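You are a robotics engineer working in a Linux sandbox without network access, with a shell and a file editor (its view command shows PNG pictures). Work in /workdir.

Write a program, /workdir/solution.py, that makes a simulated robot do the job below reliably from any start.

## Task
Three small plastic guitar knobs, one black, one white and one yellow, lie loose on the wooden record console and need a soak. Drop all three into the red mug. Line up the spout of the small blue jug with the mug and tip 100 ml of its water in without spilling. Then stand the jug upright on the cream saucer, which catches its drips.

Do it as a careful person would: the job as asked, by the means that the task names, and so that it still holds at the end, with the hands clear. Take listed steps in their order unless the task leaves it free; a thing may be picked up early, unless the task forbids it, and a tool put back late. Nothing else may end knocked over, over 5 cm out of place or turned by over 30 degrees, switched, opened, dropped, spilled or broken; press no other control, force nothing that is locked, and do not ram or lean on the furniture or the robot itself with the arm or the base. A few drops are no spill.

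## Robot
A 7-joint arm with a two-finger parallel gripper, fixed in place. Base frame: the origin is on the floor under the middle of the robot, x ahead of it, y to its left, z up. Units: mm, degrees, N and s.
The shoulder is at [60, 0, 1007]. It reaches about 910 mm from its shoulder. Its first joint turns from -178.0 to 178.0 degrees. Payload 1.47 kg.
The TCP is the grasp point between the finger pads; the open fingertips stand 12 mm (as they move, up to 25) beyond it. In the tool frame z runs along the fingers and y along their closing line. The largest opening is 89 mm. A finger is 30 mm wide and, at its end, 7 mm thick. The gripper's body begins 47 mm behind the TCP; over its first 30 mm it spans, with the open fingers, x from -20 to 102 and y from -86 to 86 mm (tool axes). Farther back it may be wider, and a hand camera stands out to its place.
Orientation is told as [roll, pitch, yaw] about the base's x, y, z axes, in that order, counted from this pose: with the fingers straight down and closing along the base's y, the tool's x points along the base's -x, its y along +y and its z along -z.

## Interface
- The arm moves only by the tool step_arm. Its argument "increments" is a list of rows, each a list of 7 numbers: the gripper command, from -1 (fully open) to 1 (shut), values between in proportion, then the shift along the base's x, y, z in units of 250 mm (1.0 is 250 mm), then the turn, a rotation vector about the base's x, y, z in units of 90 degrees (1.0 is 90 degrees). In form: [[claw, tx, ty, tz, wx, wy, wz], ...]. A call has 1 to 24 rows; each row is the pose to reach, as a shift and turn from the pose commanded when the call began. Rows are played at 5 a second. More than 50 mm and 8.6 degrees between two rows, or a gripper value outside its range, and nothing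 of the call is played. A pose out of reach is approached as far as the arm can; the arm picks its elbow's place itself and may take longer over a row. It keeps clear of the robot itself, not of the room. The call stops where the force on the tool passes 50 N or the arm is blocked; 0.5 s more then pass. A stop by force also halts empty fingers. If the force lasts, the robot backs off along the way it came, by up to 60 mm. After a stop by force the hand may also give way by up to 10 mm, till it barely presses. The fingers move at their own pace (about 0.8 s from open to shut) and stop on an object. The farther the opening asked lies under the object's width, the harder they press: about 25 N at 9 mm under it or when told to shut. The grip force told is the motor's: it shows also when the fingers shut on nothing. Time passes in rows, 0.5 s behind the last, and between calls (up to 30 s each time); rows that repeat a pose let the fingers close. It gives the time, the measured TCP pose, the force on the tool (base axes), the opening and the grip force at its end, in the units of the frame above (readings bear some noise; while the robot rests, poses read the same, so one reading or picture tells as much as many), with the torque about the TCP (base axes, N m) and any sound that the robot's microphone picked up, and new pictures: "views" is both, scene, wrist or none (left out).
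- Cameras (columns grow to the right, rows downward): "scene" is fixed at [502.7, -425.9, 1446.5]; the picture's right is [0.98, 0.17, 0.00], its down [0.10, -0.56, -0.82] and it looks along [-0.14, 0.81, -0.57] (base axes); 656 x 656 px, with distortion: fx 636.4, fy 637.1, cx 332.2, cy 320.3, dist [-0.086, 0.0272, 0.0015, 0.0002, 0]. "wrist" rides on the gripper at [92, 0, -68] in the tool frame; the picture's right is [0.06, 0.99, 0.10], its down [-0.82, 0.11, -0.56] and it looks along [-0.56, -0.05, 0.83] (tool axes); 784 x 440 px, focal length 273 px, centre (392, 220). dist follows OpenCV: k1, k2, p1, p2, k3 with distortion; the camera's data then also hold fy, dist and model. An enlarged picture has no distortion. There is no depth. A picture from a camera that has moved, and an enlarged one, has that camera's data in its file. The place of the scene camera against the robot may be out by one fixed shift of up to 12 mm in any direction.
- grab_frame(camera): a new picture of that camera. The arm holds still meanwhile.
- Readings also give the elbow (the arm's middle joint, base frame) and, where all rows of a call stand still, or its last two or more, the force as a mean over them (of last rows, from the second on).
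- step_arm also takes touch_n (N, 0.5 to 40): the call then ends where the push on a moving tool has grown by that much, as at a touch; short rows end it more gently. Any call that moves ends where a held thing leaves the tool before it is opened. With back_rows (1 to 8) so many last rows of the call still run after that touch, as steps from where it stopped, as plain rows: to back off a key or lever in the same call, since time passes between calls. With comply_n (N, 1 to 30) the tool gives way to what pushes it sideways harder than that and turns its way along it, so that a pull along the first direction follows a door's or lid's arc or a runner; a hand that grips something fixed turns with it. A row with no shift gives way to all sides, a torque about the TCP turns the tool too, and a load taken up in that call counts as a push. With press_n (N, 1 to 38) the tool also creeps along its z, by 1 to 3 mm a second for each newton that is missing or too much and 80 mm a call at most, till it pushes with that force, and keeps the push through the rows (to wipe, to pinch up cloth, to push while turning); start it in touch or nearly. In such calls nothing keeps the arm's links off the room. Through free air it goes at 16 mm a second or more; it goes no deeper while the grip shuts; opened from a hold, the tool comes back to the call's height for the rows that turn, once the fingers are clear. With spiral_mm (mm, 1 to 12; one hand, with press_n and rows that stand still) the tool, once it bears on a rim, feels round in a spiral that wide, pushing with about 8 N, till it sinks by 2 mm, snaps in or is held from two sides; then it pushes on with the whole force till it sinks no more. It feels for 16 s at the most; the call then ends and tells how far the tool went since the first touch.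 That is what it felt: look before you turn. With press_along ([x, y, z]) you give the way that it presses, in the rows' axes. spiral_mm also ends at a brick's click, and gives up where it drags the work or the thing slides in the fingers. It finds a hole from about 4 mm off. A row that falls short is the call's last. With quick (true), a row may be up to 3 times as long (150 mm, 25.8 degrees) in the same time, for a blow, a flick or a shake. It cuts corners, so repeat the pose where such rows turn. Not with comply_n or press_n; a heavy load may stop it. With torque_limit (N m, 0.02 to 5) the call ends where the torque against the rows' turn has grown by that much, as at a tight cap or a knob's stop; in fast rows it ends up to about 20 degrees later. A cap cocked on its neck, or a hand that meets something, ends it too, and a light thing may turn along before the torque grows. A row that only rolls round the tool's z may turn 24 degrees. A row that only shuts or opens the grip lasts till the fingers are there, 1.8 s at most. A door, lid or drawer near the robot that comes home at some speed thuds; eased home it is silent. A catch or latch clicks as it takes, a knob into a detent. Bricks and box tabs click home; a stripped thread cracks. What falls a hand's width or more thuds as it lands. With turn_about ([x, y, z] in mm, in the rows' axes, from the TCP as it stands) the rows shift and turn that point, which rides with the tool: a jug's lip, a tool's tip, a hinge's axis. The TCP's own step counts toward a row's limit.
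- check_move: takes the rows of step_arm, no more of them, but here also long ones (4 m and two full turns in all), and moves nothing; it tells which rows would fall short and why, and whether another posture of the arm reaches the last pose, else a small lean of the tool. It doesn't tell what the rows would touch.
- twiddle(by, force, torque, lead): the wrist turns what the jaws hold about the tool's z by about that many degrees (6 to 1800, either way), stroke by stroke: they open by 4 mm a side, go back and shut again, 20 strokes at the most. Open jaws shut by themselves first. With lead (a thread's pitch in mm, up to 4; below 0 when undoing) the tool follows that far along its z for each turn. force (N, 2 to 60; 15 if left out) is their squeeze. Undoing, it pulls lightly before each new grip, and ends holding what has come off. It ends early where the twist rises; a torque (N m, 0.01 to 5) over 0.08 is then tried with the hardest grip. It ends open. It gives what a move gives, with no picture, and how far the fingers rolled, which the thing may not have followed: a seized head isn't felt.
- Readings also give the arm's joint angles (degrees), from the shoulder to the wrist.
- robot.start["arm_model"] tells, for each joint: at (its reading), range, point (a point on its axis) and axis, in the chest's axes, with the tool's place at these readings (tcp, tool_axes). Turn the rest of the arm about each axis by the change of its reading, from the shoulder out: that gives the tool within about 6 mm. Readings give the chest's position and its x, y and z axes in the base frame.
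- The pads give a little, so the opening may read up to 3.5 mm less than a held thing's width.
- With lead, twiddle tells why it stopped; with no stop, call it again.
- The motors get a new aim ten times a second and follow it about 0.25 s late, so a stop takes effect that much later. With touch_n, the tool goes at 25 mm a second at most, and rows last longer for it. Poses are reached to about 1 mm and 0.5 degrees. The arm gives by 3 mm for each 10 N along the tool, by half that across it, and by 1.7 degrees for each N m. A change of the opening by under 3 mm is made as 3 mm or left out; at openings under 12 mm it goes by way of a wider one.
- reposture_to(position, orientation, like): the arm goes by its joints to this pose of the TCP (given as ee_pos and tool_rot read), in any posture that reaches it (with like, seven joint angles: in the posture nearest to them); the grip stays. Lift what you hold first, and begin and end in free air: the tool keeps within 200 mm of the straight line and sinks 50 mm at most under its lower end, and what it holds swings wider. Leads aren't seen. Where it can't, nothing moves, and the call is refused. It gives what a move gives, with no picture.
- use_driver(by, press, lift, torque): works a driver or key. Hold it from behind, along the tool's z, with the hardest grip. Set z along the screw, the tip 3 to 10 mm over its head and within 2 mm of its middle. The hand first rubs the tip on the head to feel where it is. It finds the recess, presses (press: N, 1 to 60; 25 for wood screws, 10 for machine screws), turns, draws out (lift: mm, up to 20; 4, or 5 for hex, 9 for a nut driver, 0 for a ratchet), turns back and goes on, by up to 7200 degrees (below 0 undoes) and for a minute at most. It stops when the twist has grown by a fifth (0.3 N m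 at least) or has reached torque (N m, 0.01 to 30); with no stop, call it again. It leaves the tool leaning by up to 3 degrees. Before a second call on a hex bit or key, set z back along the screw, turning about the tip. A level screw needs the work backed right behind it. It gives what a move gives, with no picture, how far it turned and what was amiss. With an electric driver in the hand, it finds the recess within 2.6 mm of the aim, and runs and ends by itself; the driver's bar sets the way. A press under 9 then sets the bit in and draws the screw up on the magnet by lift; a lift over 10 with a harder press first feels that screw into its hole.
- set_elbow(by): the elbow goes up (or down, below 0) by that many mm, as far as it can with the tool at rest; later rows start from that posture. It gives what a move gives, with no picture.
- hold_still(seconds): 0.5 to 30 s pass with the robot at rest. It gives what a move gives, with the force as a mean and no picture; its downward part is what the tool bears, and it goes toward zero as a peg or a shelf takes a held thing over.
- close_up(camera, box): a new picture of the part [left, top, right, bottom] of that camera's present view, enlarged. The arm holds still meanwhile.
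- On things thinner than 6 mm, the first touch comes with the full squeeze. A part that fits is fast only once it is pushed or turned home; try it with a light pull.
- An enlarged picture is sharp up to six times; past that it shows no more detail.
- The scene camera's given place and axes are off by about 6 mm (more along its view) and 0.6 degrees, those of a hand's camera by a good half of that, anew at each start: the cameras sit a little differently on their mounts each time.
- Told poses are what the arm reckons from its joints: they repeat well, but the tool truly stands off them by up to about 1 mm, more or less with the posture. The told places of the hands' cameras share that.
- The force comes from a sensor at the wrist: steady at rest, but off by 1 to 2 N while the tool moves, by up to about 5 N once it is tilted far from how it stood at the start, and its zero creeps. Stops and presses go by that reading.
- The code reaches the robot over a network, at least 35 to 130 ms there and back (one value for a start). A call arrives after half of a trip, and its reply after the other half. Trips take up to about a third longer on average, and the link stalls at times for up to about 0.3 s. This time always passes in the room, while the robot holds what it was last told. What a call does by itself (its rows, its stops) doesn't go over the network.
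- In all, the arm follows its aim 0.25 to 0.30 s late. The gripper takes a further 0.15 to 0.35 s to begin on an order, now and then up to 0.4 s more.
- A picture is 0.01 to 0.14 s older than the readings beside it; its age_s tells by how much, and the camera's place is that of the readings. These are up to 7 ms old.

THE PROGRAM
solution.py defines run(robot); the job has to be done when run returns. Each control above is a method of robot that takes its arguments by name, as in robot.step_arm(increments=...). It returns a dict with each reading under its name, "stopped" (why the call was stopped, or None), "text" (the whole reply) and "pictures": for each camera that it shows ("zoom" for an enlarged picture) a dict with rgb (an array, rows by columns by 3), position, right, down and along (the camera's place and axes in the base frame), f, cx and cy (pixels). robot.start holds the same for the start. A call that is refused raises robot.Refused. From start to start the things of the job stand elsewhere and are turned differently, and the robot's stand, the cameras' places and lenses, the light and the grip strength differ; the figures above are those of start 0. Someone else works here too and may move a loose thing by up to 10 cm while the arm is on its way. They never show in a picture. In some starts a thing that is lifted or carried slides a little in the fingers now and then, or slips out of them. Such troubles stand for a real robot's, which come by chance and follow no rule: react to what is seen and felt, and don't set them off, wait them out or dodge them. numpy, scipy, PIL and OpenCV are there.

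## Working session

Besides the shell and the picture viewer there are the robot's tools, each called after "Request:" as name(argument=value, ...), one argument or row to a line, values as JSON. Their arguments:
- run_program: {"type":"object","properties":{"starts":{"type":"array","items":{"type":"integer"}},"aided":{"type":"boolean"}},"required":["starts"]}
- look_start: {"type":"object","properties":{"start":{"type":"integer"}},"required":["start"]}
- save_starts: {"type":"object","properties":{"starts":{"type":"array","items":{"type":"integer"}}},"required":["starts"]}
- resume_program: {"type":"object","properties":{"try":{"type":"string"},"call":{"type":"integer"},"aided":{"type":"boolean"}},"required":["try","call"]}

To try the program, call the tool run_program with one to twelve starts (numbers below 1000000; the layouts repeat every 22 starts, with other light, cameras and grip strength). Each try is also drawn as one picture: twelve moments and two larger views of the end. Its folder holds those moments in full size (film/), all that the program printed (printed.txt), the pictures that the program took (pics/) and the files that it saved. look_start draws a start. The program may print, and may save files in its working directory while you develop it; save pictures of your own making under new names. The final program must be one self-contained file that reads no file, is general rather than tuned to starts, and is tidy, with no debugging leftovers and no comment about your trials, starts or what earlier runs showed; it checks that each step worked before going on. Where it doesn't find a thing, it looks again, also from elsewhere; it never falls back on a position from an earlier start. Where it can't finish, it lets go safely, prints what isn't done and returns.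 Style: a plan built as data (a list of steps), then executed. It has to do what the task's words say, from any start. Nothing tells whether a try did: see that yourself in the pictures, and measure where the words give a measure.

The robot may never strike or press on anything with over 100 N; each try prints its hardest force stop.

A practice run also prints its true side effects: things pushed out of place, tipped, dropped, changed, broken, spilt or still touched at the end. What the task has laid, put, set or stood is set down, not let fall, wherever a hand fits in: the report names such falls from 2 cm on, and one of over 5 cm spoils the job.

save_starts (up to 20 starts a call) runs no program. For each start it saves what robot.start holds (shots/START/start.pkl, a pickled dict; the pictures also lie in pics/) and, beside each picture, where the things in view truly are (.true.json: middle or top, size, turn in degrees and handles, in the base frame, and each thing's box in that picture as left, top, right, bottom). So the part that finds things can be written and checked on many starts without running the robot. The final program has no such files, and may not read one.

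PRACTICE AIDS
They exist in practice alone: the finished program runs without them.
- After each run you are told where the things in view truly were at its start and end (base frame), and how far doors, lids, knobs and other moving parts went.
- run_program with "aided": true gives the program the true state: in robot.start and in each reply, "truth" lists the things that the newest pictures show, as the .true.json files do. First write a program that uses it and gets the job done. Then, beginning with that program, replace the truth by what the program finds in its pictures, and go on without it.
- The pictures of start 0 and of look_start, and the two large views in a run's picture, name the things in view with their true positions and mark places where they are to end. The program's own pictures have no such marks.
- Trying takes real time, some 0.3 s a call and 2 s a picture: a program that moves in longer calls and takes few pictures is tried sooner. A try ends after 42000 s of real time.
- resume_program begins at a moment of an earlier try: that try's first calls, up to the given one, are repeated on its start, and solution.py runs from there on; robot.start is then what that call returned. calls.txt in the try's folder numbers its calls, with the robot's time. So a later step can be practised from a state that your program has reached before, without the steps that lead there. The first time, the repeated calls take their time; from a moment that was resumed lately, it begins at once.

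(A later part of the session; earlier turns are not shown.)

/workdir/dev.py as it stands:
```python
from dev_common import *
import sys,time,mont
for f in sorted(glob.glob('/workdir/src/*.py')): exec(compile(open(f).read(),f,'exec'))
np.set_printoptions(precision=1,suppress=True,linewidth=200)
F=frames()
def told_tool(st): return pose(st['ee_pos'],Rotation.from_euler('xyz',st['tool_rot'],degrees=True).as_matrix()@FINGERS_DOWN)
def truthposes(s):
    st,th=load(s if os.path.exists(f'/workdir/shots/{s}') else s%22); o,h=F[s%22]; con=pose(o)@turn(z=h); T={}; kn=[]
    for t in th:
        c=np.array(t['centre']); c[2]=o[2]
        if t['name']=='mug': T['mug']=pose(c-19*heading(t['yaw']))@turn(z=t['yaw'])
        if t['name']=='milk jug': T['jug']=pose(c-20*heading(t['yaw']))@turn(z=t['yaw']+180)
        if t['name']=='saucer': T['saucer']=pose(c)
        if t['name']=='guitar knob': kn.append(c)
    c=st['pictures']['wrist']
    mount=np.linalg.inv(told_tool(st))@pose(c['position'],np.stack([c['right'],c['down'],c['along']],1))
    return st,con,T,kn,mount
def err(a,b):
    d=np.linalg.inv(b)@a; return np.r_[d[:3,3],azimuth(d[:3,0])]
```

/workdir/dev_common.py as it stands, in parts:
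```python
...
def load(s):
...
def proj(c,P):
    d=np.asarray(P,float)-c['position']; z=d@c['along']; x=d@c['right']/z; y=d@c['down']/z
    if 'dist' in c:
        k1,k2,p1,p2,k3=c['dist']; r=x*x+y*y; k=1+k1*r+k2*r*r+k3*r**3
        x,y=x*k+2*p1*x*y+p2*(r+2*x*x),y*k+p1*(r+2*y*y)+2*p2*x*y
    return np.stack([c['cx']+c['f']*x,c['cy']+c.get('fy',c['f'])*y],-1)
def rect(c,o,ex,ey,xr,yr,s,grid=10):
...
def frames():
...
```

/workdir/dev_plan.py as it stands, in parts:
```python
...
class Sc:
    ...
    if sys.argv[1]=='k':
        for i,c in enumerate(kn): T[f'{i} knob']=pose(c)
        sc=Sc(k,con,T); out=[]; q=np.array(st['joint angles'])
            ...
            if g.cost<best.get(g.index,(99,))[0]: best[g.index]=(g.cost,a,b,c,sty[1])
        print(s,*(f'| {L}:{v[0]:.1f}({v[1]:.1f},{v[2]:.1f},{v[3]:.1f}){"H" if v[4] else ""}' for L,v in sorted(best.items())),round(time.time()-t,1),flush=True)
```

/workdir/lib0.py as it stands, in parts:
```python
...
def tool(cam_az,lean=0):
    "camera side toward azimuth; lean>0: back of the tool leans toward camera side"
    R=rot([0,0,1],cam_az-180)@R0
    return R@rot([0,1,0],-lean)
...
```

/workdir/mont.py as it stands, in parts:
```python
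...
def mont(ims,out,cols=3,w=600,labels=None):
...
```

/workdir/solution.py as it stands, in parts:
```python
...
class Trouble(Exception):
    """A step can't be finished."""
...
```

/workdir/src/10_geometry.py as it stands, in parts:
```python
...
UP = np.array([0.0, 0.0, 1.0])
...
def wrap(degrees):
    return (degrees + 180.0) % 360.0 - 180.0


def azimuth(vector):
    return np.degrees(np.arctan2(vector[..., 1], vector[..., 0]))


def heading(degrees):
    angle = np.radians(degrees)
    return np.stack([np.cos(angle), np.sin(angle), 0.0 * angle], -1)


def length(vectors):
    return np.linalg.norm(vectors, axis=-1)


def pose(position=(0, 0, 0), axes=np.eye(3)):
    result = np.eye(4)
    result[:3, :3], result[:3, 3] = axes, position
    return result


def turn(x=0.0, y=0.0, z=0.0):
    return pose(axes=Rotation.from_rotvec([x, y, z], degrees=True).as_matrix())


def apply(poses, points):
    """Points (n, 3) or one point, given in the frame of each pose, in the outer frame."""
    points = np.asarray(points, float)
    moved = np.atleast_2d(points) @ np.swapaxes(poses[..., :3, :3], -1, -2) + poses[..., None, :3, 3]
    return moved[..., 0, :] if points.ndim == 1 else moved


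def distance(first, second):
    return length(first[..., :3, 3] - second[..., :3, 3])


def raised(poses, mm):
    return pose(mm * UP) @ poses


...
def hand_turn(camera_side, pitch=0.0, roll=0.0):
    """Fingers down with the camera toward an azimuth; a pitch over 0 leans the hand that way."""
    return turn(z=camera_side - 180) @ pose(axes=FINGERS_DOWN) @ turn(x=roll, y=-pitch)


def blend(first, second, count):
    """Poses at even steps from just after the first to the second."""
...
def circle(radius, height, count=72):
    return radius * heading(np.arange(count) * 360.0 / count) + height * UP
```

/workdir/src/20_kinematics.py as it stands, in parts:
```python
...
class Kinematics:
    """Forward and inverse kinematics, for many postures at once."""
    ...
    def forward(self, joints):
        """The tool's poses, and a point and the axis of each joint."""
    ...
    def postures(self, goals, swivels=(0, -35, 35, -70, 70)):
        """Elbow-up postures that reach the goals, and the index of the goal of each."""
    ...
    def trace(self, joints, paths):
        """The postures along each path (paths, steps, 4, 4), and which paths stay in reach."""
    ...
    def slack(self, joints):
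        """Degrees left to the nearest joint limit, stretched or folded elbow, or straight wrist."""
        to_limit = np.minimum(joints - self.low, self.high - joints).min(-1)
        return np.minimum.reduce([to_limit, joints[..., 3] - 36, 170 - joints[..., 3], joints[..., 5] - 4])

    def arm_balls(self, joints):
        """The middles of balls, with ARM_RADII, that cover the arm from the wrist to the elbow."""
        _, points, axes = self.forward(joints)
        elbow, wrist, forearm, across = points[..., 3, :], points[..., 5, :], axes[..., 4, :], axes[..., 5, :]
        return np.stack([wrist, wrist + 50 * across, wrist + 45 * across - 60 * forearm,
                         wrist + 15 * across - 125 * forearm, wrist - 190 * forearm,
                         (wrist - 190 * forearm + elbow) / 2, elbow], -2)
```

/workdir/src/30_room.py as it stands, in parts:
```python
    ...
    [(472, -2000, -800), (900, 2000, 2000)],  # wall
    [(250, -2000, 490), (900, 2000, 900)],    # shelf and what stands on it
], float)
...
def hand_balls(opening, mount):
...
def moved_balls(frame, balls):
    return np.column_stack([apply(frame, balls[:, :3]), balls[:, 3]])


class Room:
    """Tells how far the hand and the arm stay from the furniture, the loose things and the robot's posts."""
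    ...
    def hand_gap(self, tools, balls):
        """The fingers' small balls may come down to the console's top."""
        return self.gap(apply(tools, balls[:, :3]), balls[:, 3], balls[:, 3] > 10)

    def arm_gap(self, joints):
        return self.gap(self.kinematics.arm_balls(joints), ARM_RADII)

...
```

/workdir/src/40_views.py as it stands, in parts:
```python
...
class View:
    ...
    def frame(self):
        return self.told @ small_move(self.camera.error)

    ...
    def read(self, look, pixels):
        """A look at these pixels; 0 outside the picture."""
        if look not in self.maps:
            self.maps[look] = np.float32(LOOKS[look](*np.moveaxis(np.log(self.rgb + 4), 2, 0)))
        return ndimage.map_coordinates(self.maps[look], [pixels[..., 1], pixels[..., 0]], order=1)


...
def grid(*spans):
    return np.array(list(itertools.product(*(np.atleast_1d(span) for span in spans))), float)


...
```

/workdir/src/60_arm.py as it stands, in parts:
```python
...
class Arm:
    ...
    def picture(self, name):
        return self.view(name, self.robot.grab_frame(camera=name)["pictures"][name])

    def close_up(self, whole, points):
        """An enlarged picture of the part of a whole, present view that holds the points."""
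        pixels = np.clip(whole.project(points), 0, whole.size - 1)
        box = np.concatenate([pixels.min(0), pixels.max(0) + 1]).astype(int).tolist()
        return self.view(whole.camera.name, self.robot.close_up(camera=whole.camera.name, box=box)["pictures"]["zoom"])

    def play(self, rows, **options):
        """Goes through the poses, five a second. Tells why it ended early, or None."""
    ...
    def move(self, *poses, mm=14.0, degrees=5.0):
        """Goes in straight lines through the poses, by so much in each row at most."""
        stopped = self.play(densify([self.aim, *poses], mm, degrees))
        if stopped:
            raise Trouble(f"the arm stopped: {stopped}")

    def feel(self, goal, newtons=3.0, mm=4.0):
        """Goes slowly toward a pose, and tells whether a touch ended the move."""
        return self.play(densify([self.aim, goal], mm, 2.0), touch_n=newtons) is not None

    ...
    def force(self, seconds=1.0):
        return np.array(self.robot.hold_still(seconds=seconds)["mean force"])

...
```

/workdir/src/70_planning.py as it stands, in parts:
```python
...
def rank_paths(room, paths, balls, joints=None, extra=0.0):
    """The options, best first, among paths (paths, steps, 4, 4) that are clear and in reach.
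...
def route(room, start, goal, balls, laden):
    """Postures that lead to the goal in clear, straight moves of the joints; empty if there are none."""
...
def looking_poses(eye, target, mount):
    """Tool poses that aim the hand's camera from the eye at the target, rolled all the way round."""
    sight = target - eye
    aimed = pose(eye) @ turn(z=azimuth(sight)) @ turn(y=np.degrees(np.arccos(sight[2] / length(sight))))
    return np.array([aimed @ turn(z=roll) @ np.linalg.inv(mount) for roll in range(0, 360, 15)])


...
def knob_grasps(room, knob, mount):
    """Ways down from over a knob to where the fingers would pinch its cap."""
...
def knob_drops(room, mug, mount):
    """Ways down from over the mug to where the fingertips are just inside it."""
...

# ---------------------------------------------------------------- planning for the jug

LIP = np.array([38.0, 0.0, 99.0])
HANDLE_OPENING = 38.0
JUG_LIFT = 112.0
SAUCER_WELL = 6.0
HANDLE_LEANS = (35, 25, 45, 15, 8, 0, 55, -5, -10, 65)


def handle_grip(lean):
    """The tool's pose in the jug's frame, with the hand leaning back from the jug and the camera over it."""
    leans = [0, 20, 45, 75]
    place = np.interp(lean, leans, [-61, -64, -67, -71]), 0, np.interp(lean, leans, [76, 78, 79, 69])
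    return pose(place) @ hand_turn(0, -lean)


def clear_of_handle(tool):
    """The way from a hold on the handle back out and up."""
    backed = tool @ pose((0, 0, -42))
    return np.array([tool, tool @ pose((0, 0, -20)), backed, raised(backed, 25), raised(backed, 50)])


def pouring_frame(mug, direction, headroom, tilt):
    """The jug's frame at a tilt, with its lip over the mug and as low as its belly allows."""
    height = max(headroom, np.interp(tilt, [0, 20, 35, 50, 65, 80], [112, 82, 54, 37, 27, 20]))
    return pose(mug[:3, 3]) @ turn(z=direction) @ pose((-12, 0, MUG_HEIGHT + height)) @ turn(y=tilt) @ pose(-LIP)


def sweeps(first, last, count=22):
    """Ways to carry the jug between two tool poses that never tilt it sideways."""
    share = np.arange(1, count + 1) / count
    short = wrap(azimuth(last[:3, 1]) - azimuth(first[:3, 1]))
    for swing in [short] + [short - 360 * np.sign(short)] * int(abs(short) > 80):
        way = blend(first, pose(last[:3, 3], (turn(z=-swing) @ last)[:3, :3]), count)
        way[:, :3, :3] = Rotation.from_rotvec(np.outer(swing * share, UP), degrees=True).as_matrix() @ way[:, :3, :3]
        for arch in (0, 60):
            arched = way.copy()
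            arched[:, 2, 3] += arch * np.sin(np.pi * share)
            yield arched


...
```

```bash
cd /workdir && python3 - <<'EOF'
p='/workdir/src/70_planning.py'; s=open(p).read()
s=s[:s.index('# ---------------------------------------------------------------- planning for the jug')]
s+='''# ---------------------------------------------------------------- planning for the jug

LIP = np.array([38.0, 0.0, 99.0])
HANDLE_OPENING = 38.0
JUG_LIFT = 112.0
SAUCER_WELL = 6.0
# Holds on the handle, best first: the camera's side (0 is over the jug) and how far the hand leans back.
HOLDS = ([(0, lean) for lean in (35, 45, 25, 55, 16, 10, 5, 0, 65, -5, -10)]
         + [(180, lean) for lean in (-15, -8, -22, 0, 5, 10, -30, 16, 25)])


def handle_grip(side, lean):
    """The tool's pose in the jug's frame."""
    leans = [-30, 0, 20, 45, 75]
    place = np.interp(lean, leans, [-62, -61, -64, -67, -71]), 0, np.interp(lean, leans, [82, 76, 78, 79, 69])
    return pose(place) @ turn(y=-lean) @ hand_turn(side)


def clear_of_handle(tool):
    """The way from a hold on the handle back out and up."""
    backed = tool @ pose((0, 0, -42))
    return np.array([tool, tool @ pose((0, 0, -20)), backed, raised(backed, 25), raised(backed, 50)])


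def pouring_frame(mug, direction, headroom, tilt):
    """The jug's frame at a tilt, with its lip over the mug and as low as its belly allows."""
    height = max(headroom, np.interp(tilt, [0, 20, 35, 50, 65, 80], [112, 82, 54, 37, 27, 20]))
    return pose(mug[:3, 3]) @ turn(z=direction) @ pose((-12, 0, MUG_HEIGHT + height)) @ turn(y=tilt) @ pose(-LIP)


def drawn_in(room, tool, height):
    """A pose higher up, and so much nearer to the robot that it takes no more reach."""
    return pose(height * (UP - 0.45 * heading(azimuth(tool[:3, 3] - room.kinematics.shoulder)))) @ tool


def sweeps(first, last, bulges, count=22):
    """Ways to carry the jug between two tool poses that never tilt it sideways."""
    share = np.arange(1, count + 1) / count
    short = wrap(azimuth(last[:3, 1]) - azimuth(first[:3, 1]))
    for swing in [short] + [short - 360 * np.sign(short)] * int(abs(short) > 50):
        way = blend(first, pose(last[:3, 3], (turn(z=-swing) @ last)[:3, :3]), count)
        way[:, :3, :3] = Rotation.from_rotvec(np.outer(swing * share, UP), degrees=True).as_matrix() @ way[:, :3, :3]
        for bulge in bulges:
            bent = way.copy()
            bent[:, :3, 3] += np.outer(np.sin(np.pi * share), bulge)
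            yield bent, length(bulge) / 400


def carries(room, endings, balls, tool, joints):
    """Options that carry the jug from a pose to one of the endings (options) and on through it."""
    endings = list({ending.index: ending for ending in endings}.values())
    outward = turn(z=azimuth(tool[:3, 3] - room.kinematics.shoulder))
    options = []
    for bulges, most in ((grid(0, 0, [0, 60]), 30), (grid([0, -80], [0, -90, 90], [0, 70]), 8)):
        ways = [(np.concatenate([way, ending.path[1:]]), cost, ending.index) for ending in endings[:most]
                for way, cost in sweeps(tool, ending.path[0], apply(outward, bulges))]
        if ways and not options:
            paths, costs, indices = zip(*ways)
            options = [option._replace(index=indices[option.index])
                       for option in rank_paths(room, paths, balls, joints, np.array(costs))]
    return options


POUR_STYLES = grid(np.arange(0, 360, 10), [0, 38])
POUR_STEPS = 10


def pours(room, mug, grip, balls, tilts):
    """Options that lower the jug to the mug and tip it through the tilts, in POUR_STEPS poses."""
    paths = []
    for style in POUR_STYLES:
        tipping = np.array([pouring_frame(mug, *style, tilt) for tilt in np.linspace(*tilts, POUR_STEPS - 2)]) @ grip
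        paths.append([drawn_in(room, tipping[0], 38), drawn_in(room, tipping[0], 19), *tipping])
    options = rank_paths(room, paths, balls, extra=POUR_STYLES[:, 1] / 50)
    best = {}
    return [option for option in options if best.setdefault(POUR_STYLES[option.index, 0], option.index) == option.index]


def landings(room, saucer, grip, balls):
    """Options that lower the jug onto the saucer."""
    stands = [pose(saucer[:3, 3] + SAUCER_WELL * UP) @ turn(z=direction) @ grip for direction in range(0, 360, 10)]
    return rank_paths(room, [[drawn_in(room, stand, 40), raised(stand, 18), stand] for stand in stands], balls)


def jug_grasps(scene, mount, tilts):
    """Ways to the handle from which the pour and the saucer are in reach."""
    jug, mug, saucer = (scene.frames[name] for name in ("jug", "mug", "saucer"))
    room, beyond = scene.room("jug"), scene.room("jug", "saucer")
    for index, hold in enumerate(HOLDS):
        grip = handle_grip(*hold)
        balls = np.vstack([hand_balls(13.0, mount), moved_balls(np.linalg.inv(grip), JUG_BALLS)])
        path = np.concatenate([clear_of_handle(jug @ grip)[::-1], blend(jug @ grip, raised(jug @ grip, JUG_LIFT), 4)])
        grasps = rank_paths(room, [path], hand_balls(HANDLE_OPENING, mount))
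        tippings, stands = pours(room, mug, grip, balls, tilts), landings(beyond, saucer, grip, balls)
        for grasp in grasps[:3] if stands else []:
            for pour in carries(room, tippings, balls, path[-1], grasp.postures[-1])[:7:3]:
                for stand in carries(beyond, stands, balls, pour.path[-POUR_STEPS], pour.postures[-POUR_STEPS])[:1]:
                    yield grasp._replace(cost=grasp.cost + pour.cost + stand.cost, index=hold), grasp.cost, pour.cost, stand.cost, POUR_STYLES[pour.index]
'''
open(p,'w').write(s)
p='/workdir/dev_plan.py'; s=open(p).read()
s=s.replace("f'| {L}:{v[0]:.1f}({v[1]:.1f},{v[2]:.1f},{v[3]:.1f}){","f'{\"F\"*(L[0]>0)}{L[1]}:{v[0]:.1f}{").replace("(35,80)","(38,77)")
open(p,'w').write(s)
EOF
(python3 dev_plan.py j 0 2 3 6 10 11  > /tmp/a.txt &  python3 dev_plan.py j  12 13 14 16 18 20 > /tmp/b.txt; wait; cat /tmp/a.txt /tmp/b.txt)
```

```text
0 5:2.4 10:2.1 16:1.9 25:1.9 35:2.3 F5:2.7 5.3
2 -5:3.0H 0:2.9 5:2.4 16:2.5 25:2.4 35:2.4 F-30:2.9H F0:2.7 F5:2.4 F10:2.5 F16:2.7 F25:3.5 5.8
3 -10:2.7H -5:3.8H F-22:3.8 F-15:2.4H F-8:2.3H 2.8
6 -10:2.1H -5:2.6 0:2.4 35:2.7 45:3.6 55:2.8 65:3.4 F-22:2.8H F-15:2.0 F-8:1.9 F0:1.8 F5:1.8 F10:1.7 F16:1.7 F25:1.7 8.0
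10 5:2.8 10:1.9 16:2.0 25:1.9 35:1.8 45:2.1 F5:3.0 F10:2.0 F16:2.0 F25:2.8 6.5
11 -10:3.9H -5:4.6H F-30:3.2 F-22:3.3 F-15:3.5 F-8:1.9H F0:3.1 2.6
12 -5:3.9H 0:3.8H F-22:4.9 F-8:2.7H F0:2.1 F5:2.1H 3.2
13 -10:2.3H -5:2.0H 0:1.9 5:1.9 F-30:3.3 F-22:2.9 F-15:2.8 F-8:2.0H F0:1.9 F5:1.9 5.8
14 -10:3.4H -5:2.0H 0:2.3 5:2.3 F-30:2.2 F-22:2.3 F-8:2.9H F0:2.2 F5:2.6 5.2
16 -10:2.0H -5:2.2 0:2.3 5:2.7 F-15:4.2 3.4
18 -10:1.8H -5:1.7H 0:1.7 5:1.7 10:1.8 16:2.6 25:2.5 35:3.3 F-22:2.2 F-15:2.0H F-8:1.7H F0:1.7 F5:1.7 F10:1.8 F16:2.6 F25:2.5 7.7
20 1.2
```

```bash
cd /workdir && cat > t.py <<'EOF'
from dev_plan import *
tilts=(38,77)
for s in map(int,sys.argv[1:]):
  st,con,T,kn,mount=truthposes(s); k=Kinematics(st); sc=Sc(k,con,T)
  jug,mug,saucer=T['jug'],T['mug'],T['saucer']; room,beyond=sc.room('jug'),sc.room('jug','saucer')
  for hold in [(a,b) for a in (0,180) for b in (0,5,8,10,13,16,20)]:
        grip=handle_grip(*hold)
        balls = np.vstack([hand_balls(13.0, mount), moved_balls(np.linalg.inv(grip), JUG_BALLS)])
        path = np.concatenate([clear_of_handle(jug @ grip)[::-1], blend(jug @ grip, raised(jug @ grip, JUG_LIFT), 4)])
        G=rank_paths(room, [path], hand_balls(HANDLE_OPENING, mount))
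        P=pours(room,mug,grip,balls,tilts); S=landings(beyond,saucer,grip,balls)
        print(hold,len(G),sorted(set(int(POUR_STYLES[p.index,0]) for p in P)),sorted(set(int(p.index)*10 for p in S)),[len(carries(room,P,balls,path[-1],g.postures[-1])) for g in G],[len(carries(beyond,S,balls,p.path[0],p.postures[0])) for p in P[:3]])
        if P: print('   ',P[0].postures[[0,2,-1]].round().tolist(),room.arm_gap(P[0].postures).min().round(), G[0].postures[-1].round())
q=np.zeros((12,7)); q[:,3]=np.arange(140,200,5); print(length(k.forward(q)[1][:,5]-k.shoulder))
EOF
python3 t.py 20
```

```text
(0, 0) 5 [130, 140, 150, 160, 170, 180, 190, 200, 230, 240, 250, 260, 270, 280, 290] [] [17, 6, 2, 2, 0] [0, 0, 0]
    [[42.0, 40.0, -7.0, 69.0, -31.0, 49.0, -116.0], [42.0, 46.0, -7.0, 65.0, -31.0, 47.0, -115.0], [75.0, 44.0, -41.0, 90.0, -80.0, 37.0, -54.0]] 39.0 [  16.   17.    0.   98.   -0.   65. -141.]
(0, 5) 5 [130, 140, 150, 160, 170, 180, 190, 200, 230, 240, 260, 270, 280] [0, 10, 20, 30, 40, 350] [0, 0, 0, 0, 0] [8, 8, 10]
    [[23.0, 44.0, 24.0, 64.0, -41.0, 50.0, -133.0], [24.0, 50.0, 22.0, 60.0, -42.0, 48.0, -133.0], [47.0, 32.0, -10.0, 93.0, -114.0, 28.0, -48.0]] 32.0 [  14.   21.    0.   92.    3.   71. -144.]
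(0, 8) 5 [] [0, 10, 20, 30, 40, 50, 340, 350] [0, 0, 0, 0, 0] []
(0, 10) 5 [] [0, 10, 20, 30, 40, 50, 60, 340, 350] [0, 0, 0, 0, 0] []
(0, 13) 5 [] [0, 10, 20, 30, 40, 50, 60, 330, 340, 350] [0, 0, 0, 0, 0] []
(0, 16) 5 [] [0, 10, 20, 30, 40, 50, 60, 70, 330, 340, 350] [0, 0, 0, 0, 0] []
(0, 20) 5 [] [0, 10, 20, 30, 40, 50, 60, 70, 330, 340, 350] [0, 0, 0, 0, 0] []
(180, 0) 5 [130, 140, 150, 160, 170, 180, 260, 270, 280, 290] [] [2, 4, 1, 0, 4] [0, 0, 0]
    [[42.0, 40.0, -7.0, 69.0, -31.0, 49.0, 64.0], [42.0, 46.0, -7.0, 65.0, -31.0, 47.0, 65.0], [75.0, 44.0, -41.0, 90.0, -80.0, 37.0, 126.0]] 39.0 [16. 17. -0. 98. -0. 65. 39.]
(180, 5) 5 [130, 140, 150, 160, 170, 270, 280] [0, 10, 20, 30, 40, 350] [0, 0, 0, 0, 0] [14, 10, 13]
    [[40.0, 42.0, -4.0, 63.0, -26.0, 54.0, 59.0], [40.0, 48.0, -4.0, 59.0, -26.0, 52.0, 60.0], [72.0, 41.0, -38.0, 90.0, -75.0, 35.0, 119.0]] 25.0 [14. 21.  0. 92.  3. 71. 36.]
(180, 8) 5 [] [0, 10, 20, 30, 40, 50, 340, 350] [0, 0, 0, 0, 0] []
(180, 10) 5 [] [0, 10, 20, 30, 40, 50, 60, 340, 350] [0, 0, 0, 0, 0] []
(180, 13) 5 [] [0, 10, 20, 30, 40, 50, 60, 330, 340, 350] [0, 0, 0, 0, 0] []
(180, 16) 5 [] [0, 10, 20, 30, 40, 50, 60, 70, 330, 340, 350] [0, 0, 0, 0, 0] []
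(180, 20) 5 [] [0, 10, 20, 30, 40, 50, 60, 70, 330, 340, 350] [0, 0, 0, 0, 0] []
[341.7 317.6 293.  268.  242.5 216.8 190.8 164.9 139.1 114.   90.3  69.7]
```

```bash
cd /workdir && cat > t2.py <<'EOF'
from dev_plan import *
tilts=(38,77); s=20
st,con,T,kn,mount=truthposes(s); k=Kinematics(st); sc=Sc(k,con,T); print(mount[:3,3])
jug,mug,saucer=T['jug'],T['mug'],T['saucer']; room,beyond=sc.room('jug'),sc.room('jug','saucer')
for L in (0,5,10,20):
  grip=handle_grip(0,L); balls = np.vstack([hand_balls(13.0, mount), moved_balls(np.linalg.inv(grip), JUG_BALLS)])
  for d in (150,170):
    tipping = np.array([pouring_frame(mug, d,0, tilt) for tilt in np.linspace(*tilts, 5)]) @ grip
    p=np.array([drawn_in(room, tipping[0], 38), drawn_in(room, tipping[0], 19), *tipping])
    q,i=k.postures(p[:1]); H,f=k.trace(q,np.array([p]*len(q)))
    print(L,d,room.hand_gap(p,balls),f,room.arm_gap(H)[:,0],k.slack(H).min(1), apply(np.linalg.inv(con),k.arm_balls(H[0,0]))[:3].round().tolist())
EOF
python3 t2.py
```

```text
[ 93.8   0.3 -63.7]
0 150 [19.6 19.9 10.1 13.2 16.5 17.7  8.9] [ True  True  True  True  True] [23.7 32.  18.5 39.1 16.3] [22.8 24.2 21.3 23.9 20.5] [[227.0, 329.0, 414.0], [220.0, 368.0, 383.0], [163.0, 366.0, 402.0]]
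0 170 [19.6 18.5 10.1 13.2 16.5 17.7  8.9] [ True  True  True  True  True] [39.3 48.1 33.6 53.5 30.7] [29.2  9.  27.5  8.3 26.6] [[217.0, 313.0, 401.0], [210.0, 354.0, 373.0], [154.0, 354.0, 395.0]]
5 150 [ 6.1 19.9 10.1 13.2 16.5 17.7 19.4] [ True  True  True  True  True] [11.4 18.6  6.7 24.   5. ] [18.1 19.1 16.4 18.6 15.8] [[232.0, 317.0, 425.0], [228.0, 360.0, 398.0], [170.0, 358.0, 414.0]]
5 170 [ 6.1 18.5 10.1 13.2 16.5 17.7 19.4] [ True  True  True  True  True] [24.6 31.5 19.6 35.3 17.5] [22.8 10.3 21.2 10.6 20.3] [[227.0, 307.0, 413.0], [223.0, 351.0, 390.0], [166.0, 350.0, 408.0]]
10 150 [-5.9 13.1 10.1 13.2 16.5 17.7 19.4] [ True  True  True  True  True] [-0.4  5.5 -4.4  9.4 -5.7] [11.7 12.5 10.1 11.7  9.4] [[238.0, 305.0, 436.0], [237.0, 350.0, 413.0], [178.0, 348.0, 424.0]]
10 170 [-5.9 13.1 10.1 13.2 16.5 17.7 19.4] [ True  True  True  True  True] [10.2 15.3  6.1 17.8  4.7] [14.1 12.5 12.5 13.5 11.7] [[238.0, 300.0, 425.0], [237.0, 346.0, 406.0], [178.0, 345.0, 419.0]]
20 150 [-24.6  -5.6  10.1  13.2  16.5  17.7  19.4] [False False False False False] [-20.6 -18.1 -22.3 -17.  -22.5] [-39.  -39.  -15.4 -14.9 -14.1] [[252.0, 280.0, 455.0], [257.0, 327.0, 441.0], [197.0, 327.0, 438.0]]Traceback (most recent call last):
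  File "/workdir/t2.py", line 10, in <module>
    q,i=k.postures(p[:1]); H,f=k.trace(q,np.array([p]*len(q)))
                               ~~~~~~~^^^^^^^^^^^^^^^^^^^^^^^^
  File "/workdir/src/20_kinematics.py", line 69, in trace
    for step in range(paths.shape[1]):
                      ~~~~~~~~~~~^^^
IndexError: tuple index out of range
```

```bash
cd /workdir && cat > t2.py <<'EOF'
from dev import *
ims=[];lab=[]
for s in range(22):
    st,con,T,kn,mount=truthposes(s); c=st['pictures']['scene']; im=c['rgb'][:,:,::-1].copy(); n=0
    for v,z,col in ((250,490,(0,255,0)),(472,490,(255,255,0)),(250,515,(0,255,255))):
        P=apply(con,grid(v,np.arange(-300,1000,40),z)); uv=proj(c,P); ok=((P-c['position'])@c['along']>300)&(uv>0).all(1)&(uv<656).all(1)
        for u in uv[ok]: cv2.circle(im,tuple(u.astype(int)),2,col,-1)
        if v==250: n+=ok.sum()
    if n>10: ims.append(im[:330]); lab.append(f'{s} {apply(np.linalg.inv(con),c["position"]).round()}')
print(lab); mont.mont(ims[:8],'v/m.jpg',2,656,lab)
EOF
python3 t2.py
```

```text
['0 [-325. -373.  686.]', '1 [-175. -154.  896.]', '2 [-374. 1056.  954.]', '3 [-173.  802.  723.]', '4 [  96. -293.  849.]', '5 [ -37. -784.  802.]', '6 [-200. -246.  792.]', '7 [ -41. -313.  718.]', '8 [-236. -200.  815.]', '10 [ -95. -180.  843.]', '11 [  15. -490.  740.]', '12 [-270. -233.  792.]', '13 [ -23.  886. 1140.]', '14 [ 179. -211.  879.]', '15 [-222. -460.  645.]', '16 [ 54. 701. 891.]', '17 [ -84. -501.  624.]', '18 [-116. -315.  829.]', '19 [-278. -368.  701.]', '20 [-501. -239.  663.]', '21 [-341.  907.  644.]']
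```

View /workdir/v/m.jpg

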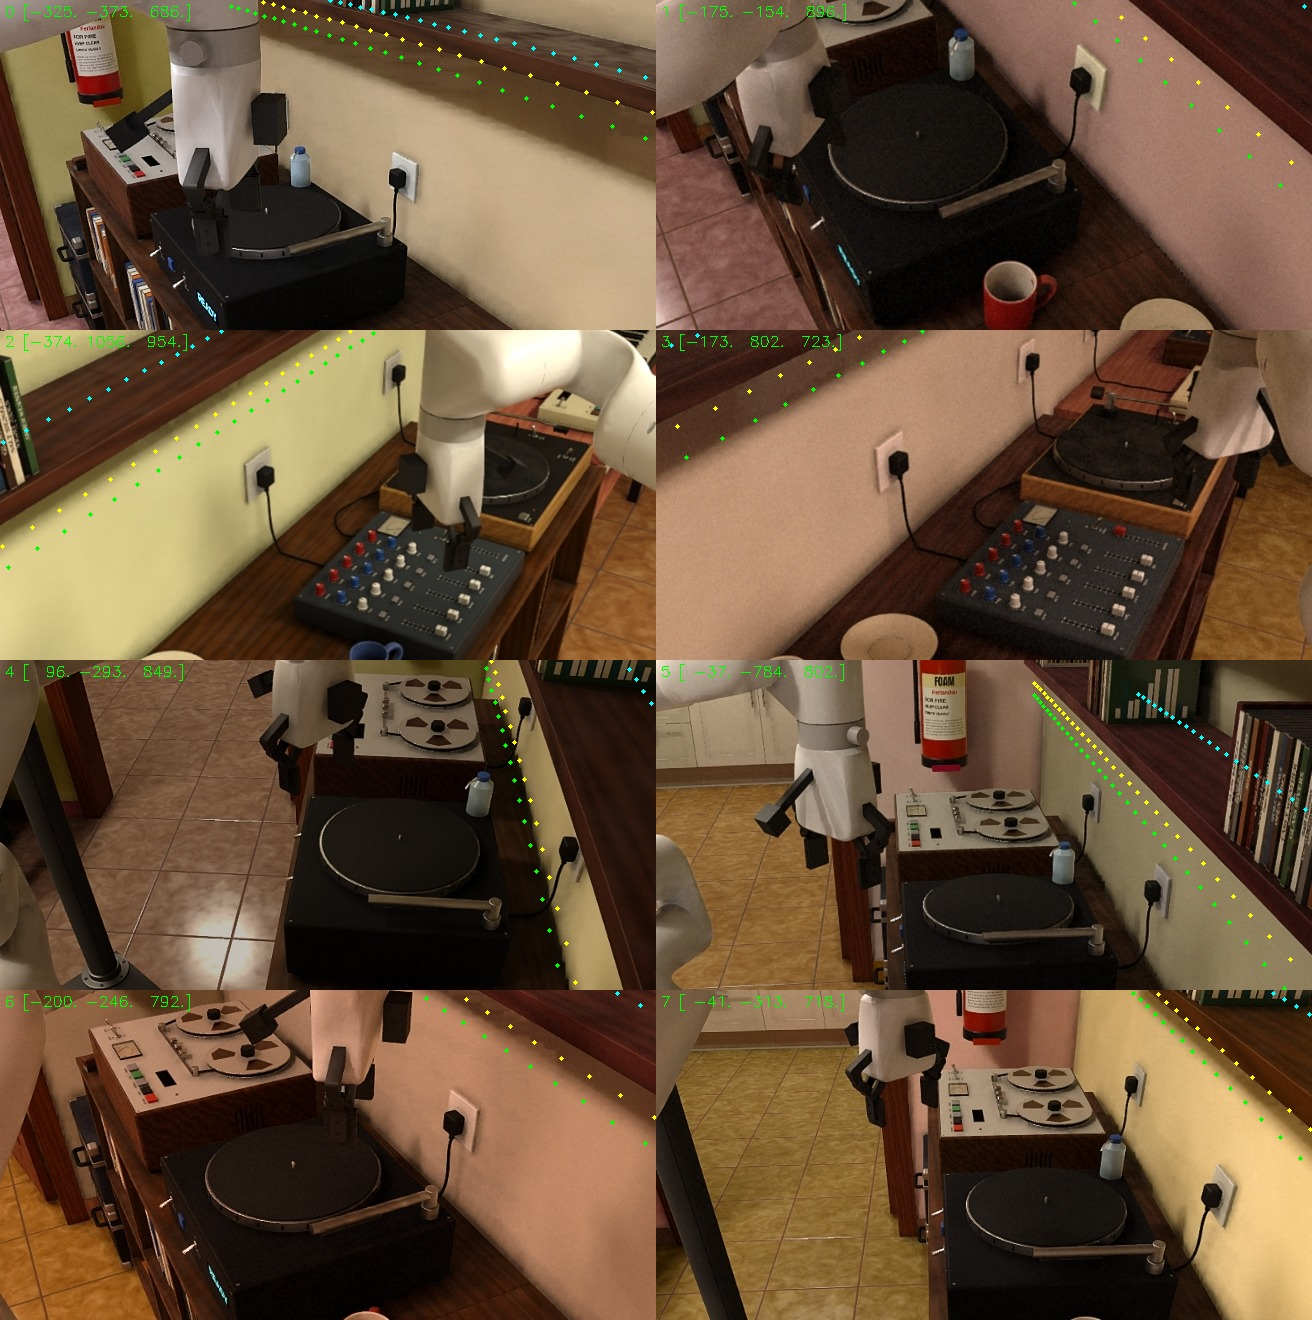

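```bash
cd /workdir && cat > t2.py <<'EOF'
from dev import *
ims=[];lab=[]
for l in range(22):
  for s in (l,l+22):
    if s>39: ims.append(np.zeros((260,150,3),np.uint8)); lab.append(''); continue
    st,con,T,kn,mount=truthposes(s); c=st['pictures']['scene']
    U=np.arange(-500,1200,10); P=apply(con,grid(250,U,560)); uv=proj(c,P); ok=((P-c['position'])@c['along']>300)&(uv>0).all(1)&(uv<656).all(1)
    if not ok.any():
        P=apply(con,grid(250,U,480)); uv=proj(c,P); ok=((P-c['position'])@c['along']>300)&(uv>0).all(1)&(uv<656).all(1)
    u=int(np.median(U[ok])) if ok.any() else 300
    im=rect(c,apply(con,(250,u,0)),con[:3,1],UP,(-75,75),(400,660),1,50); ims.append(np.clip(im*1.4,0,255).astype(np.uint8)); lab.append(f'   {s}')
    cv2.putText(ims[-1],str(s),(100,250),0,.6,(0,0,255),2)
cv2.imwrite('v/m.jpg',np.vstack([np.hstack((ims+[ims[0]*0]*4)[i:i+12]) for i in range(0,48,12)]))
EOF
python3 t2.py
```

```text
(no output)
```

View /workdir/v/m.jpg

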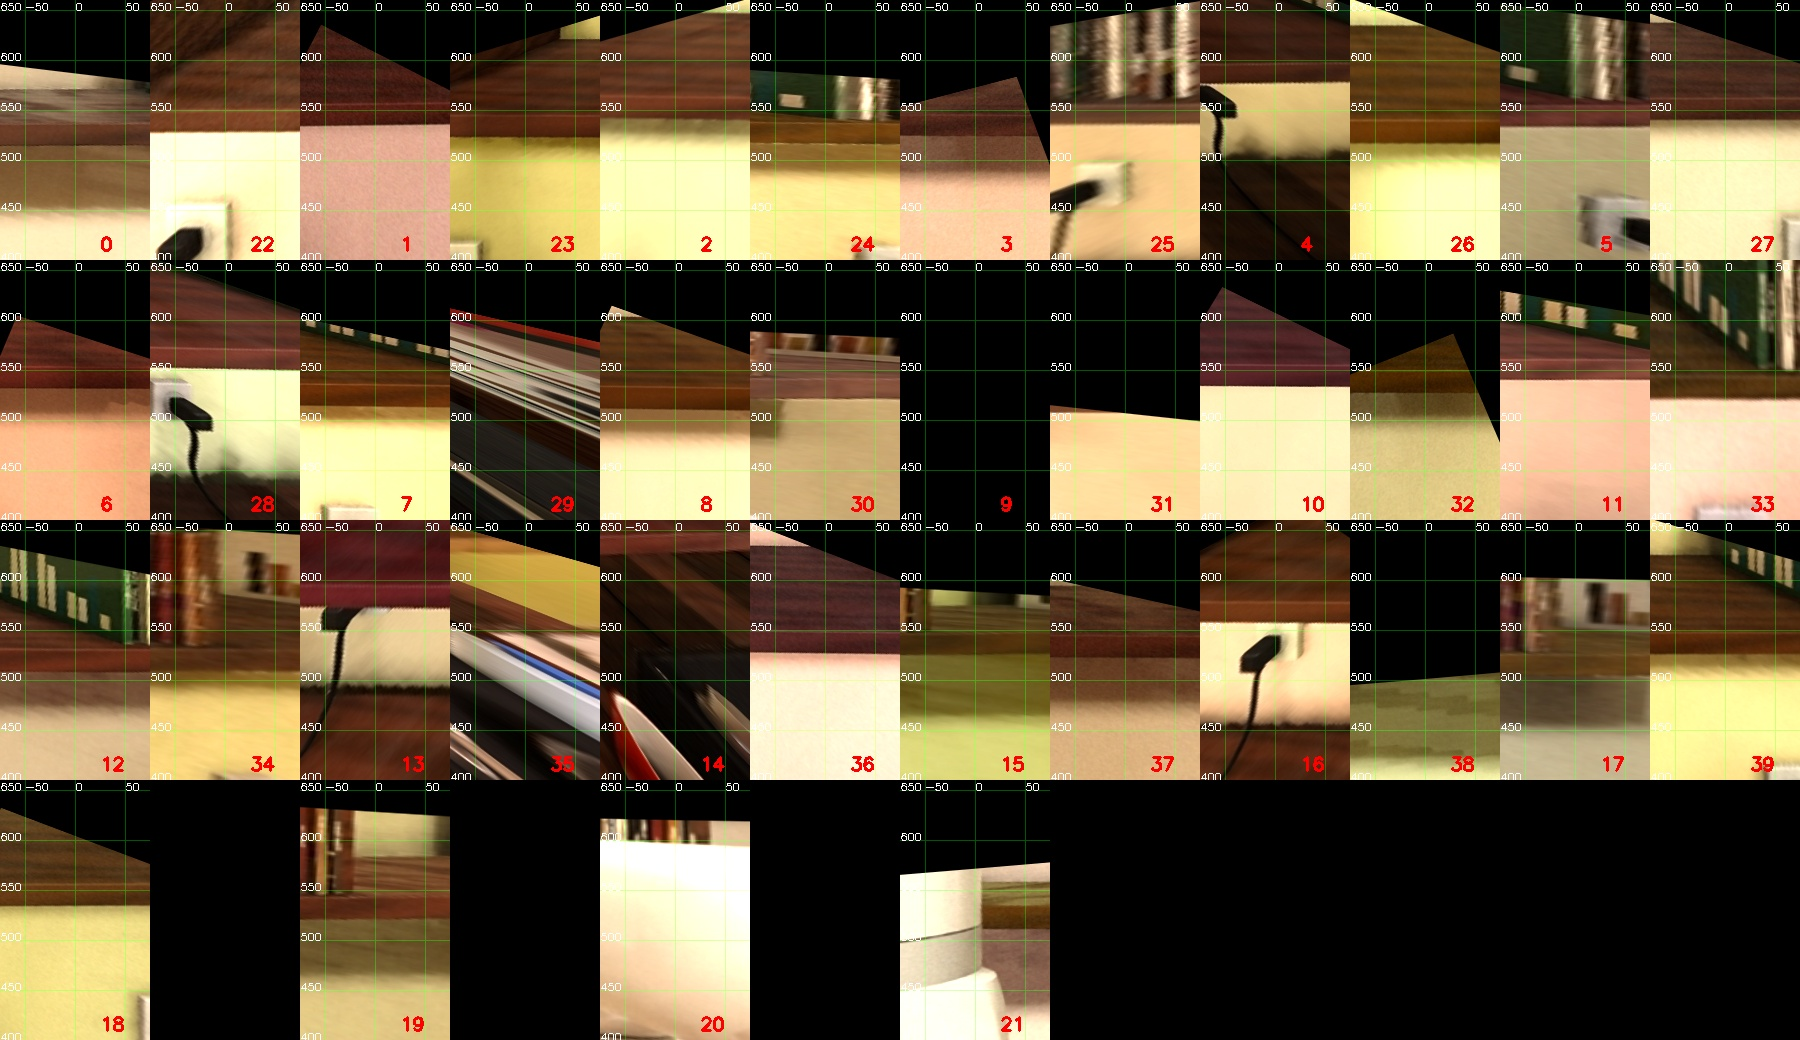

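```bash
cd /workdir && python3 - <<'EOF'
p='/workdir/src/30_room.py'; s=open(p).read()
s=s.replace("[(250, -2000, 490)","[(280, -2000, 498)")
open(p,'w').write(s)
p='/workdir/src/70_planning.py'; s=open(p).read()
s=s.replace("POUR_STYLES = grid(np.arange(0, 360, 10), [0, 38])","POUR_STYLES = grid(np.arange(0, 360, 10), [0, 38], [38, 6])")
s=s.replace('''    for style in POUR_STYLES:
        tipping = np.array([pouring_frame(mug, *style, tilt) for tilt in np.linspace(*tilts, POUR_STEPS - 2)]) @ grip
        paths.append([drawn_in(room, tipping[0], 38), drawn_in(room, tipping[0], 19), *tipping])
''','''    for direction, headroom, descent in POUR_STYLES:
        tipping = [pouring_frame(mug, direction, headroom, tilt) @ grip for tilt in np.linspace(*tilts, POUR_STEPS - 2)]
        paths.append([drawn_in(room, tipping[0], descent), drawn_in(room, tipping[0], descent / 2), *tipping])
''')
s=s.replace('''    options = rank_paths(room, paths, balls, extra=POUR_STYLES[:, 1] / 50)
    best = {}
    return [option for option in options if best.setdefault(POUR_STYLES[option.index, 0], option.index) == option.index]
''','''    return rank_paths(room, paths, balls, extra=POUR_STYLES[:, 1] / 50)
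''')
s=s.replace("def carries(room, endings, balls, tool, joints):","def carries(room, endings, balls, tool, joints):")
s=s.replace("cost, ending.index) for ending","cost + ending.cost / 2, ending.index) for ending")
s=s.replace("endings = list({ending.index: ending for ending in endings}.values())","endings = sorted({ending.index: ending for ending in endings[::-1]}.values(), key=lambda ending: ending.cost)")
open(p,'w').write(s)
EOF
(python3 dev_plan.py j 0 2 3 6 10 11  > /tmp/a.txt &  python3 dev_plan.py j  12 13 14 16 18 20 > /tmp/b.txt; wait; cat /tmp/a.txt /tmp/b.txt)
```

```text
0 5:2.8 10:2.7 16:2.7 25:2.7 35:2.9 F5:3.4 6.1
2 -5:4.2H 0:3.5H 5:3.0 10:3.0 16:3.2 25:3.0 35:2.8 45:3.1 F-30:4.7H F0:3.3 F5:3.0 F10:3.0 F16:3.2 F25:3.8 9.2
3 -10:4.4H -5:5.7H F-22:4.5 F-15:4.0 F-8:3.9 3.9
6 -10:3.3H -5:3.7 0:3.3 35:5.0 45:4.2 55:3.5 65:4.2 F-22:3.9 F-15:2.9 F-8:2.8 F0:2.7 F5:2.6 F10:2.6 F16:2.6 F25:2.6 10.1
10 5:4.3 10:2.8 16:2.8 25:2.7 35:2.6 45:2.9 F5:4.7 F10:2.9 F16:2.9 F25:3.6 8.6
11 -10:4.2H -5:4.1H 0:4.7 5:5.2 F-30:3.4 F-22:3.5 F-15:3.6 F-8:3.5H F0:3.7H F5:4.4 5.4
12 0:5.6H 35:4.3H 45:3.9 55:5.3 65:3.9 F-22:6.7 F-8:4.2H F0:2.8 F5:2.8 F10:2.8 F16:2.8 F25:2.8 7.0
13 -10:3.6H -5:3.3H 0:2.8 5:2.7 10:2.7 16:4.2 25:3.8 65:3.9 F-30:4.7 F-22:4.4 F-15:3.8 F-8:3.0 F0:2.8 F5:2.7 F10:2.7 F16:3.0 F25:3.5 10.6
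14 -10:5.5H -5:3.3H 0:3.2H 5:2.8 10:3.4 F-30:3.2 F-22:3.3 F-8:4.1 F0:3.1 F5:2.9 F10:3.8 8.2
16 -10:3.0H -5:2.9 0:2.6 5:2.7 10:2.9 16:4.1 F-15:5.1 F10:4.9 F16:4.5 6.1
18 -10:3.1H -5:2.9H 0:2.6 5:2.5 10:2.5 16:2.7 25:3.3 35:4.2 45:5.2 F-22:3.2 F-15:3.0 F-8:2.7 F0:2.6 F5:2.5 F10:2.5 F16:2.7 F25:3.3 12.0
20 5:3.2 10:3.3 16:5.9 F5:3.4 F10:3.3 F16:5.6 4.9
```

```bash
cd /workdir && df -h . | tail -1 && cat > src/80_job.py <<'EOF'


# ---------------------------------------------------------------- the job

# Where the hand's camera looks from, what it looks at (console frame), and the side that it should be on.
LOOKOUTS = [((70, 250, 370), (190, 250, 0), 0), ((150, 110, 290), (180, 220, 0), -90),
            ((150, 400, 310), (180, 290, 0), 90)]


class Job:
    def __init__(self, robot):
        self.robot, self.arm = robot, Arm(robot)
        self.scene = Scene(self.arm)

    def travel(self, options, laden=False):
        """Goes to the beginning of the best option that has a clear way to it, and returns that option."""
        arm = self.arm
        for option in sorted(options, key=lambda o: o.cost + np.abs(o.postures[0] - arm.joints).max() / 400)[:8]:
            way = route(self.scene.room(), arm.joints, option.postures[0], arm.balls(), laden)
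            try:
                for posture in way:
                    arm.swing(posture)
            except self.robot.Refused as e:
                print('refused',e)
                continue
            if way:
                return option
        raise Trouble("there is no clear way")

    def look_from(self, eye, target, side):
        console = self.scene.console
        tools = looking_poses(apply(console, eye), apply(console, target), self.arm.mount)
        askew = np.abs(wrap(azimuth(tools[:, :3, 1]) + 90 - azimuth(console[:3, 0]) - side)) / 90
        self.travel(rank_paths(self.scene.room(), tools[:, None], self.arm.balls() + (0, 0, 0, 20), extra=askew))
        return self.arm.picture("wrist")

    def survey(self):
        for lookout in LOOKOUTS:
            self.look_from(*lookout)

    def look(self):
        self.scene.update([self.arm.picture("wrist"), self.arm.close_up(self.arm.first_views["scene"], apply(self.scene.console, grid(*FREE_TOP.T, [0, 100])))])

    def approach(self, name, plan):
        """Hovers at the beginning of a planned option till a new look finds all things where the plan has them."""
        for _ in range(5):
            before = dict(self.scene.frames)
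            option = self.travel(plan())
            self.look()
            now = self.scene.frames
            if all(distance(before[key], now[key]) < 8 for key in now):
                return option._replace(path=now[name] @ np.linalg.inv(before[name]) @ option.path)
            print('moved',[(k,distance(before[k], now[k]).round()) for k in now if distance(before[k], now[k])>8],'on way to',name)
        raise Trouble(f"the {name} doesn't stay put")

    def drop_knob(self, name):
        arm, scene = self.arm, self.scene
        arm.grip(KNOB_OPENING)
        path = self.approach(name, lambda: knob_grasps(scene.room(name), scene.frames[name], arm.mount)).path
        arm.move(path[0], raised(path[-1], 22))
        if not arm.feel(raised(path[-1], -12)):
            raise Trouble("no table")
        print(name,'touch',(arm.tool[2,3]-path[-1][2,3]).round(1),end=' ')
        arm.move(raised(arm.tool, 6.5))
        arm.grip(0.0)
        arm.move(path[0])
        print(arm.width,end=' ')
        del scene.frames[name]
        path = self.approach("mug", lambda: knob_drops(scene.room("mug"), scene.frames["mug"], arm.mount)).path
        arm.move(path[1])
        print(arm.feel(path[-1]), arm.width)
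        arm.grip(32.0)
        arm.move(path[0])

    def jug(self):
        arm, scene = self.arm, self.scene
        tilts = (38, 77)
        arm.grip(HANDLE_OPENING)
        def plan():
            out=[]
            for g,*_ in jug_grasps(scene, arm.mount, tilts):
                out.append(g._replace(cost=g.cost+0.05*HOLDS.index(g.index)))
                if g.cost<2.9: break
            return out
        option = self.approach("jug", plan)
        path = option.path
        print('hold',option.index,option.cost.round(1))
        arm.move(*path[:5], mm=9)
        arm.grip(0.0)
        self.look()
        arm.move(path[-1], mm=10)
        grip = handle_grip(*option.index)
        arm.load = moved_balls(np.linalg.inv(grip), JUG_BALLS)
        def peek():
            v=arm.picture("wrist"); arm.close_up(v, apply(arm.tool@np.linalg.inv(grip), np.vstack([circle(42,100),circle(30,60)])))
        peek()
        room = scene.room("jug")
        way = carries(room, pours(room, scene.frames["mug"], grip, arm.balls(), tilts), arm.balls(), arm.tool, arm.joints)[0]
        arm.move(*way.path[:-POUR_STEPS+3], mm=14, degrees=4)
        print('drift',(arm.joints-way.postures[-POUR_STEPS+2]).round(), POUR_STYLES[way.index], arm.force())
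        self.look()
        def tip(a,b,step):
            return arm.play(np.array([pouring_frame(scene.frames["mug"], *POUR_STYLES[way.index,:2], t)@grip for t in np.linspace(a,b,int(abs(b-a)/step)+1)]))
        t0=38
        for t in (50,58,66,72):
            tip(t0,t,0.6); t0=t
            if t==66: self.look()
        arm.force(3); peek()
        tip(t0,38,2); print(arm.force()); peek()
        arm.move(*way.path[-POUR_STEPS:-POUR_STEPS+2][::-1])
        room = scene.room("jug","saucer")
        way = carries(room, landings(room, scene.frames["saucer"], grip, arm.balls()), arm.balls(), arm.tool, arm.joints)[0]
        arm.move(*way.path[:-1], mm=14, degrees=4)
        self.look(); peek()
        print('land',arm.feel(raised(way.path[-1],-10)), (arm.tool[2,3]-way.path[-1][2,3]).round(1))
        arm.grip(HANDLE_OPENING); arm.load = NO_BALLS
        arm.move(*clear_of_handle(arm.tool), mm=9)
        self.look()
        m=apply(np.linalg.inv(scene.console),scene.frames["mug"][:3,3])
        v=self.look_from(m+(-30,0,260),m,0); arm.close_up(v,apply(scene.frames["mug"],circle(45,95)))


def run(robot):
    job = Job(robot)
    job.survey()
    for name in ("0 knob", "1 knob", "2 knob"):
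        job.drop_knob(name)
    job.jug()
EOF
cat > tail_log.py <<'EOF'


import pickle, time, traceback
class Proxy:
    def __init__(s,r):
        s.r=r; s.Refused=r.Refused; s.log=[]; s.start=r.start; s.keep('start',{},r.start); s.truth=r.start.get('truth')
    def keep(s,n,kw,rep):
        d=dict(rep)
        if 'pictures' in d: d['pictures']={k:{a:b for a,b in v.items() if a!='rgb'} for k,v in d['pictures'].items()}
        s.log.append((n,kw,d))
    def __getattr__(s,n):
        def f(**kw):
            try: rep=getattr(s.r,n)(**kw)
            except s.Refused as e:
                s.log.append((n,kw,{'refused':str(e)})); raise
            s.keep(n,kw,rep); return rep
        return f
_run=run
def run(robot):
    p=Proxy(robot); np.set_printoptions(precision=2,suppress=True,linewidth=200); t=time.process_time()
    try: _run(p)
    except Exception: print(traceback.format_exc()[-700:])
    finally:
        pickle.dump(p.log,open('log.pkl','wb')); print('calls',len(p.log),'cpu',round(time.process_time()-t))
EOF
cat > tail_truth.py <<'EOF'


import pickle
FR=FRAMES
class Scene:
    def __init__(s,arm):
        s.arm=arm; s.kinematics=arm.kinematics; s.frames={}; s.n=0
        tr=arm.robot.start['truth']; s.z=[t for t in tr if t['name']=='mug'][0]['foot_top_z'][0]
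        m=np.array([t for t in tr if t['name']=='mug'][0]['centre'][:2])
        o,h,mm,T=min(FR,key=lambda f:length(np.array(f[2])-m))
        s.console=pose((o[0],o[1],s.z))@turn(z=h)
        s.frames={k:pose((x,y,s.z))@turn(z=a) for k,(x,y,a) in T.items()}
    def room(s,*wo): return Room(s.kinematics,s.console,[(n.split()[-1],f) for n,f in s.frames.items() if n not in wo])
    def update(s,views):
        for n,kw,rep in s.arm.robot.log[-2:]:
            kn=[]
            for t in rep.get('truth',[]):
                c=np.array(t['centre']); c[2]=s.z
                if t['name']=='mug': s.frames['mug']=pose(c-19*heading(t['yaw']))@turn(z=t['yaw'])
                if t['name']=='milk jug': s.frames['jug']=pose(c-20*heading(t['yaw']))@turn(z=t['yaw']+180)
                if t['name']=='saucer': s.frames['saucer']=pose(c)
                if t['name']=='guitar knob' and t['centre'][2]<s.z+14 and length(c-s.frames['mug'][:3,3])>40: kn.append(c)
            ks=[k for k in s.frames if 'knob' in k]
            for c in kn:
                if ks and all(length(c-s.frames[k][:3,3])>5 for k in ks):
                    free=[k for k in ks if all(length(d-s.frames[k][:3,3])>5 for d in kn)]
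                    if free: s.frames[min(free,key=lambda k:length(c-s.frames[k][:3,3]))]=pose(c)
EOF
cat > mktruth.py <<'EOF'
from dev import *
out=[]
for s in range(22):
    st,con,T,kn,mount=truthposes(s); _,th=load(s)
    for i,c in enumerate(kn): T[f'{i} knob']=pose(c)
    out.append((F[s][0].round(1).tolist(),round(float(F[s][1]),2),[t for t in th if t['name']=='mug'][0]['centre'][:2],{k:[round(float(x),1) for x in (v[0,3],v[1,3],azimuth(v[:3,0]))] for k,v in T.items()}))
s=open('tail_truth.py').read().replace('FR=FRAMES','FR='+repr(out)); open('tail_truth.py','w').write(s)
EOF
python3 mktruth.py && cat src/*.py tail_truth.py tail_log.py > solution.py && python3 -c "import solution"
```

```text
/dev/vda        252G  1.7G   80G   3% /
```

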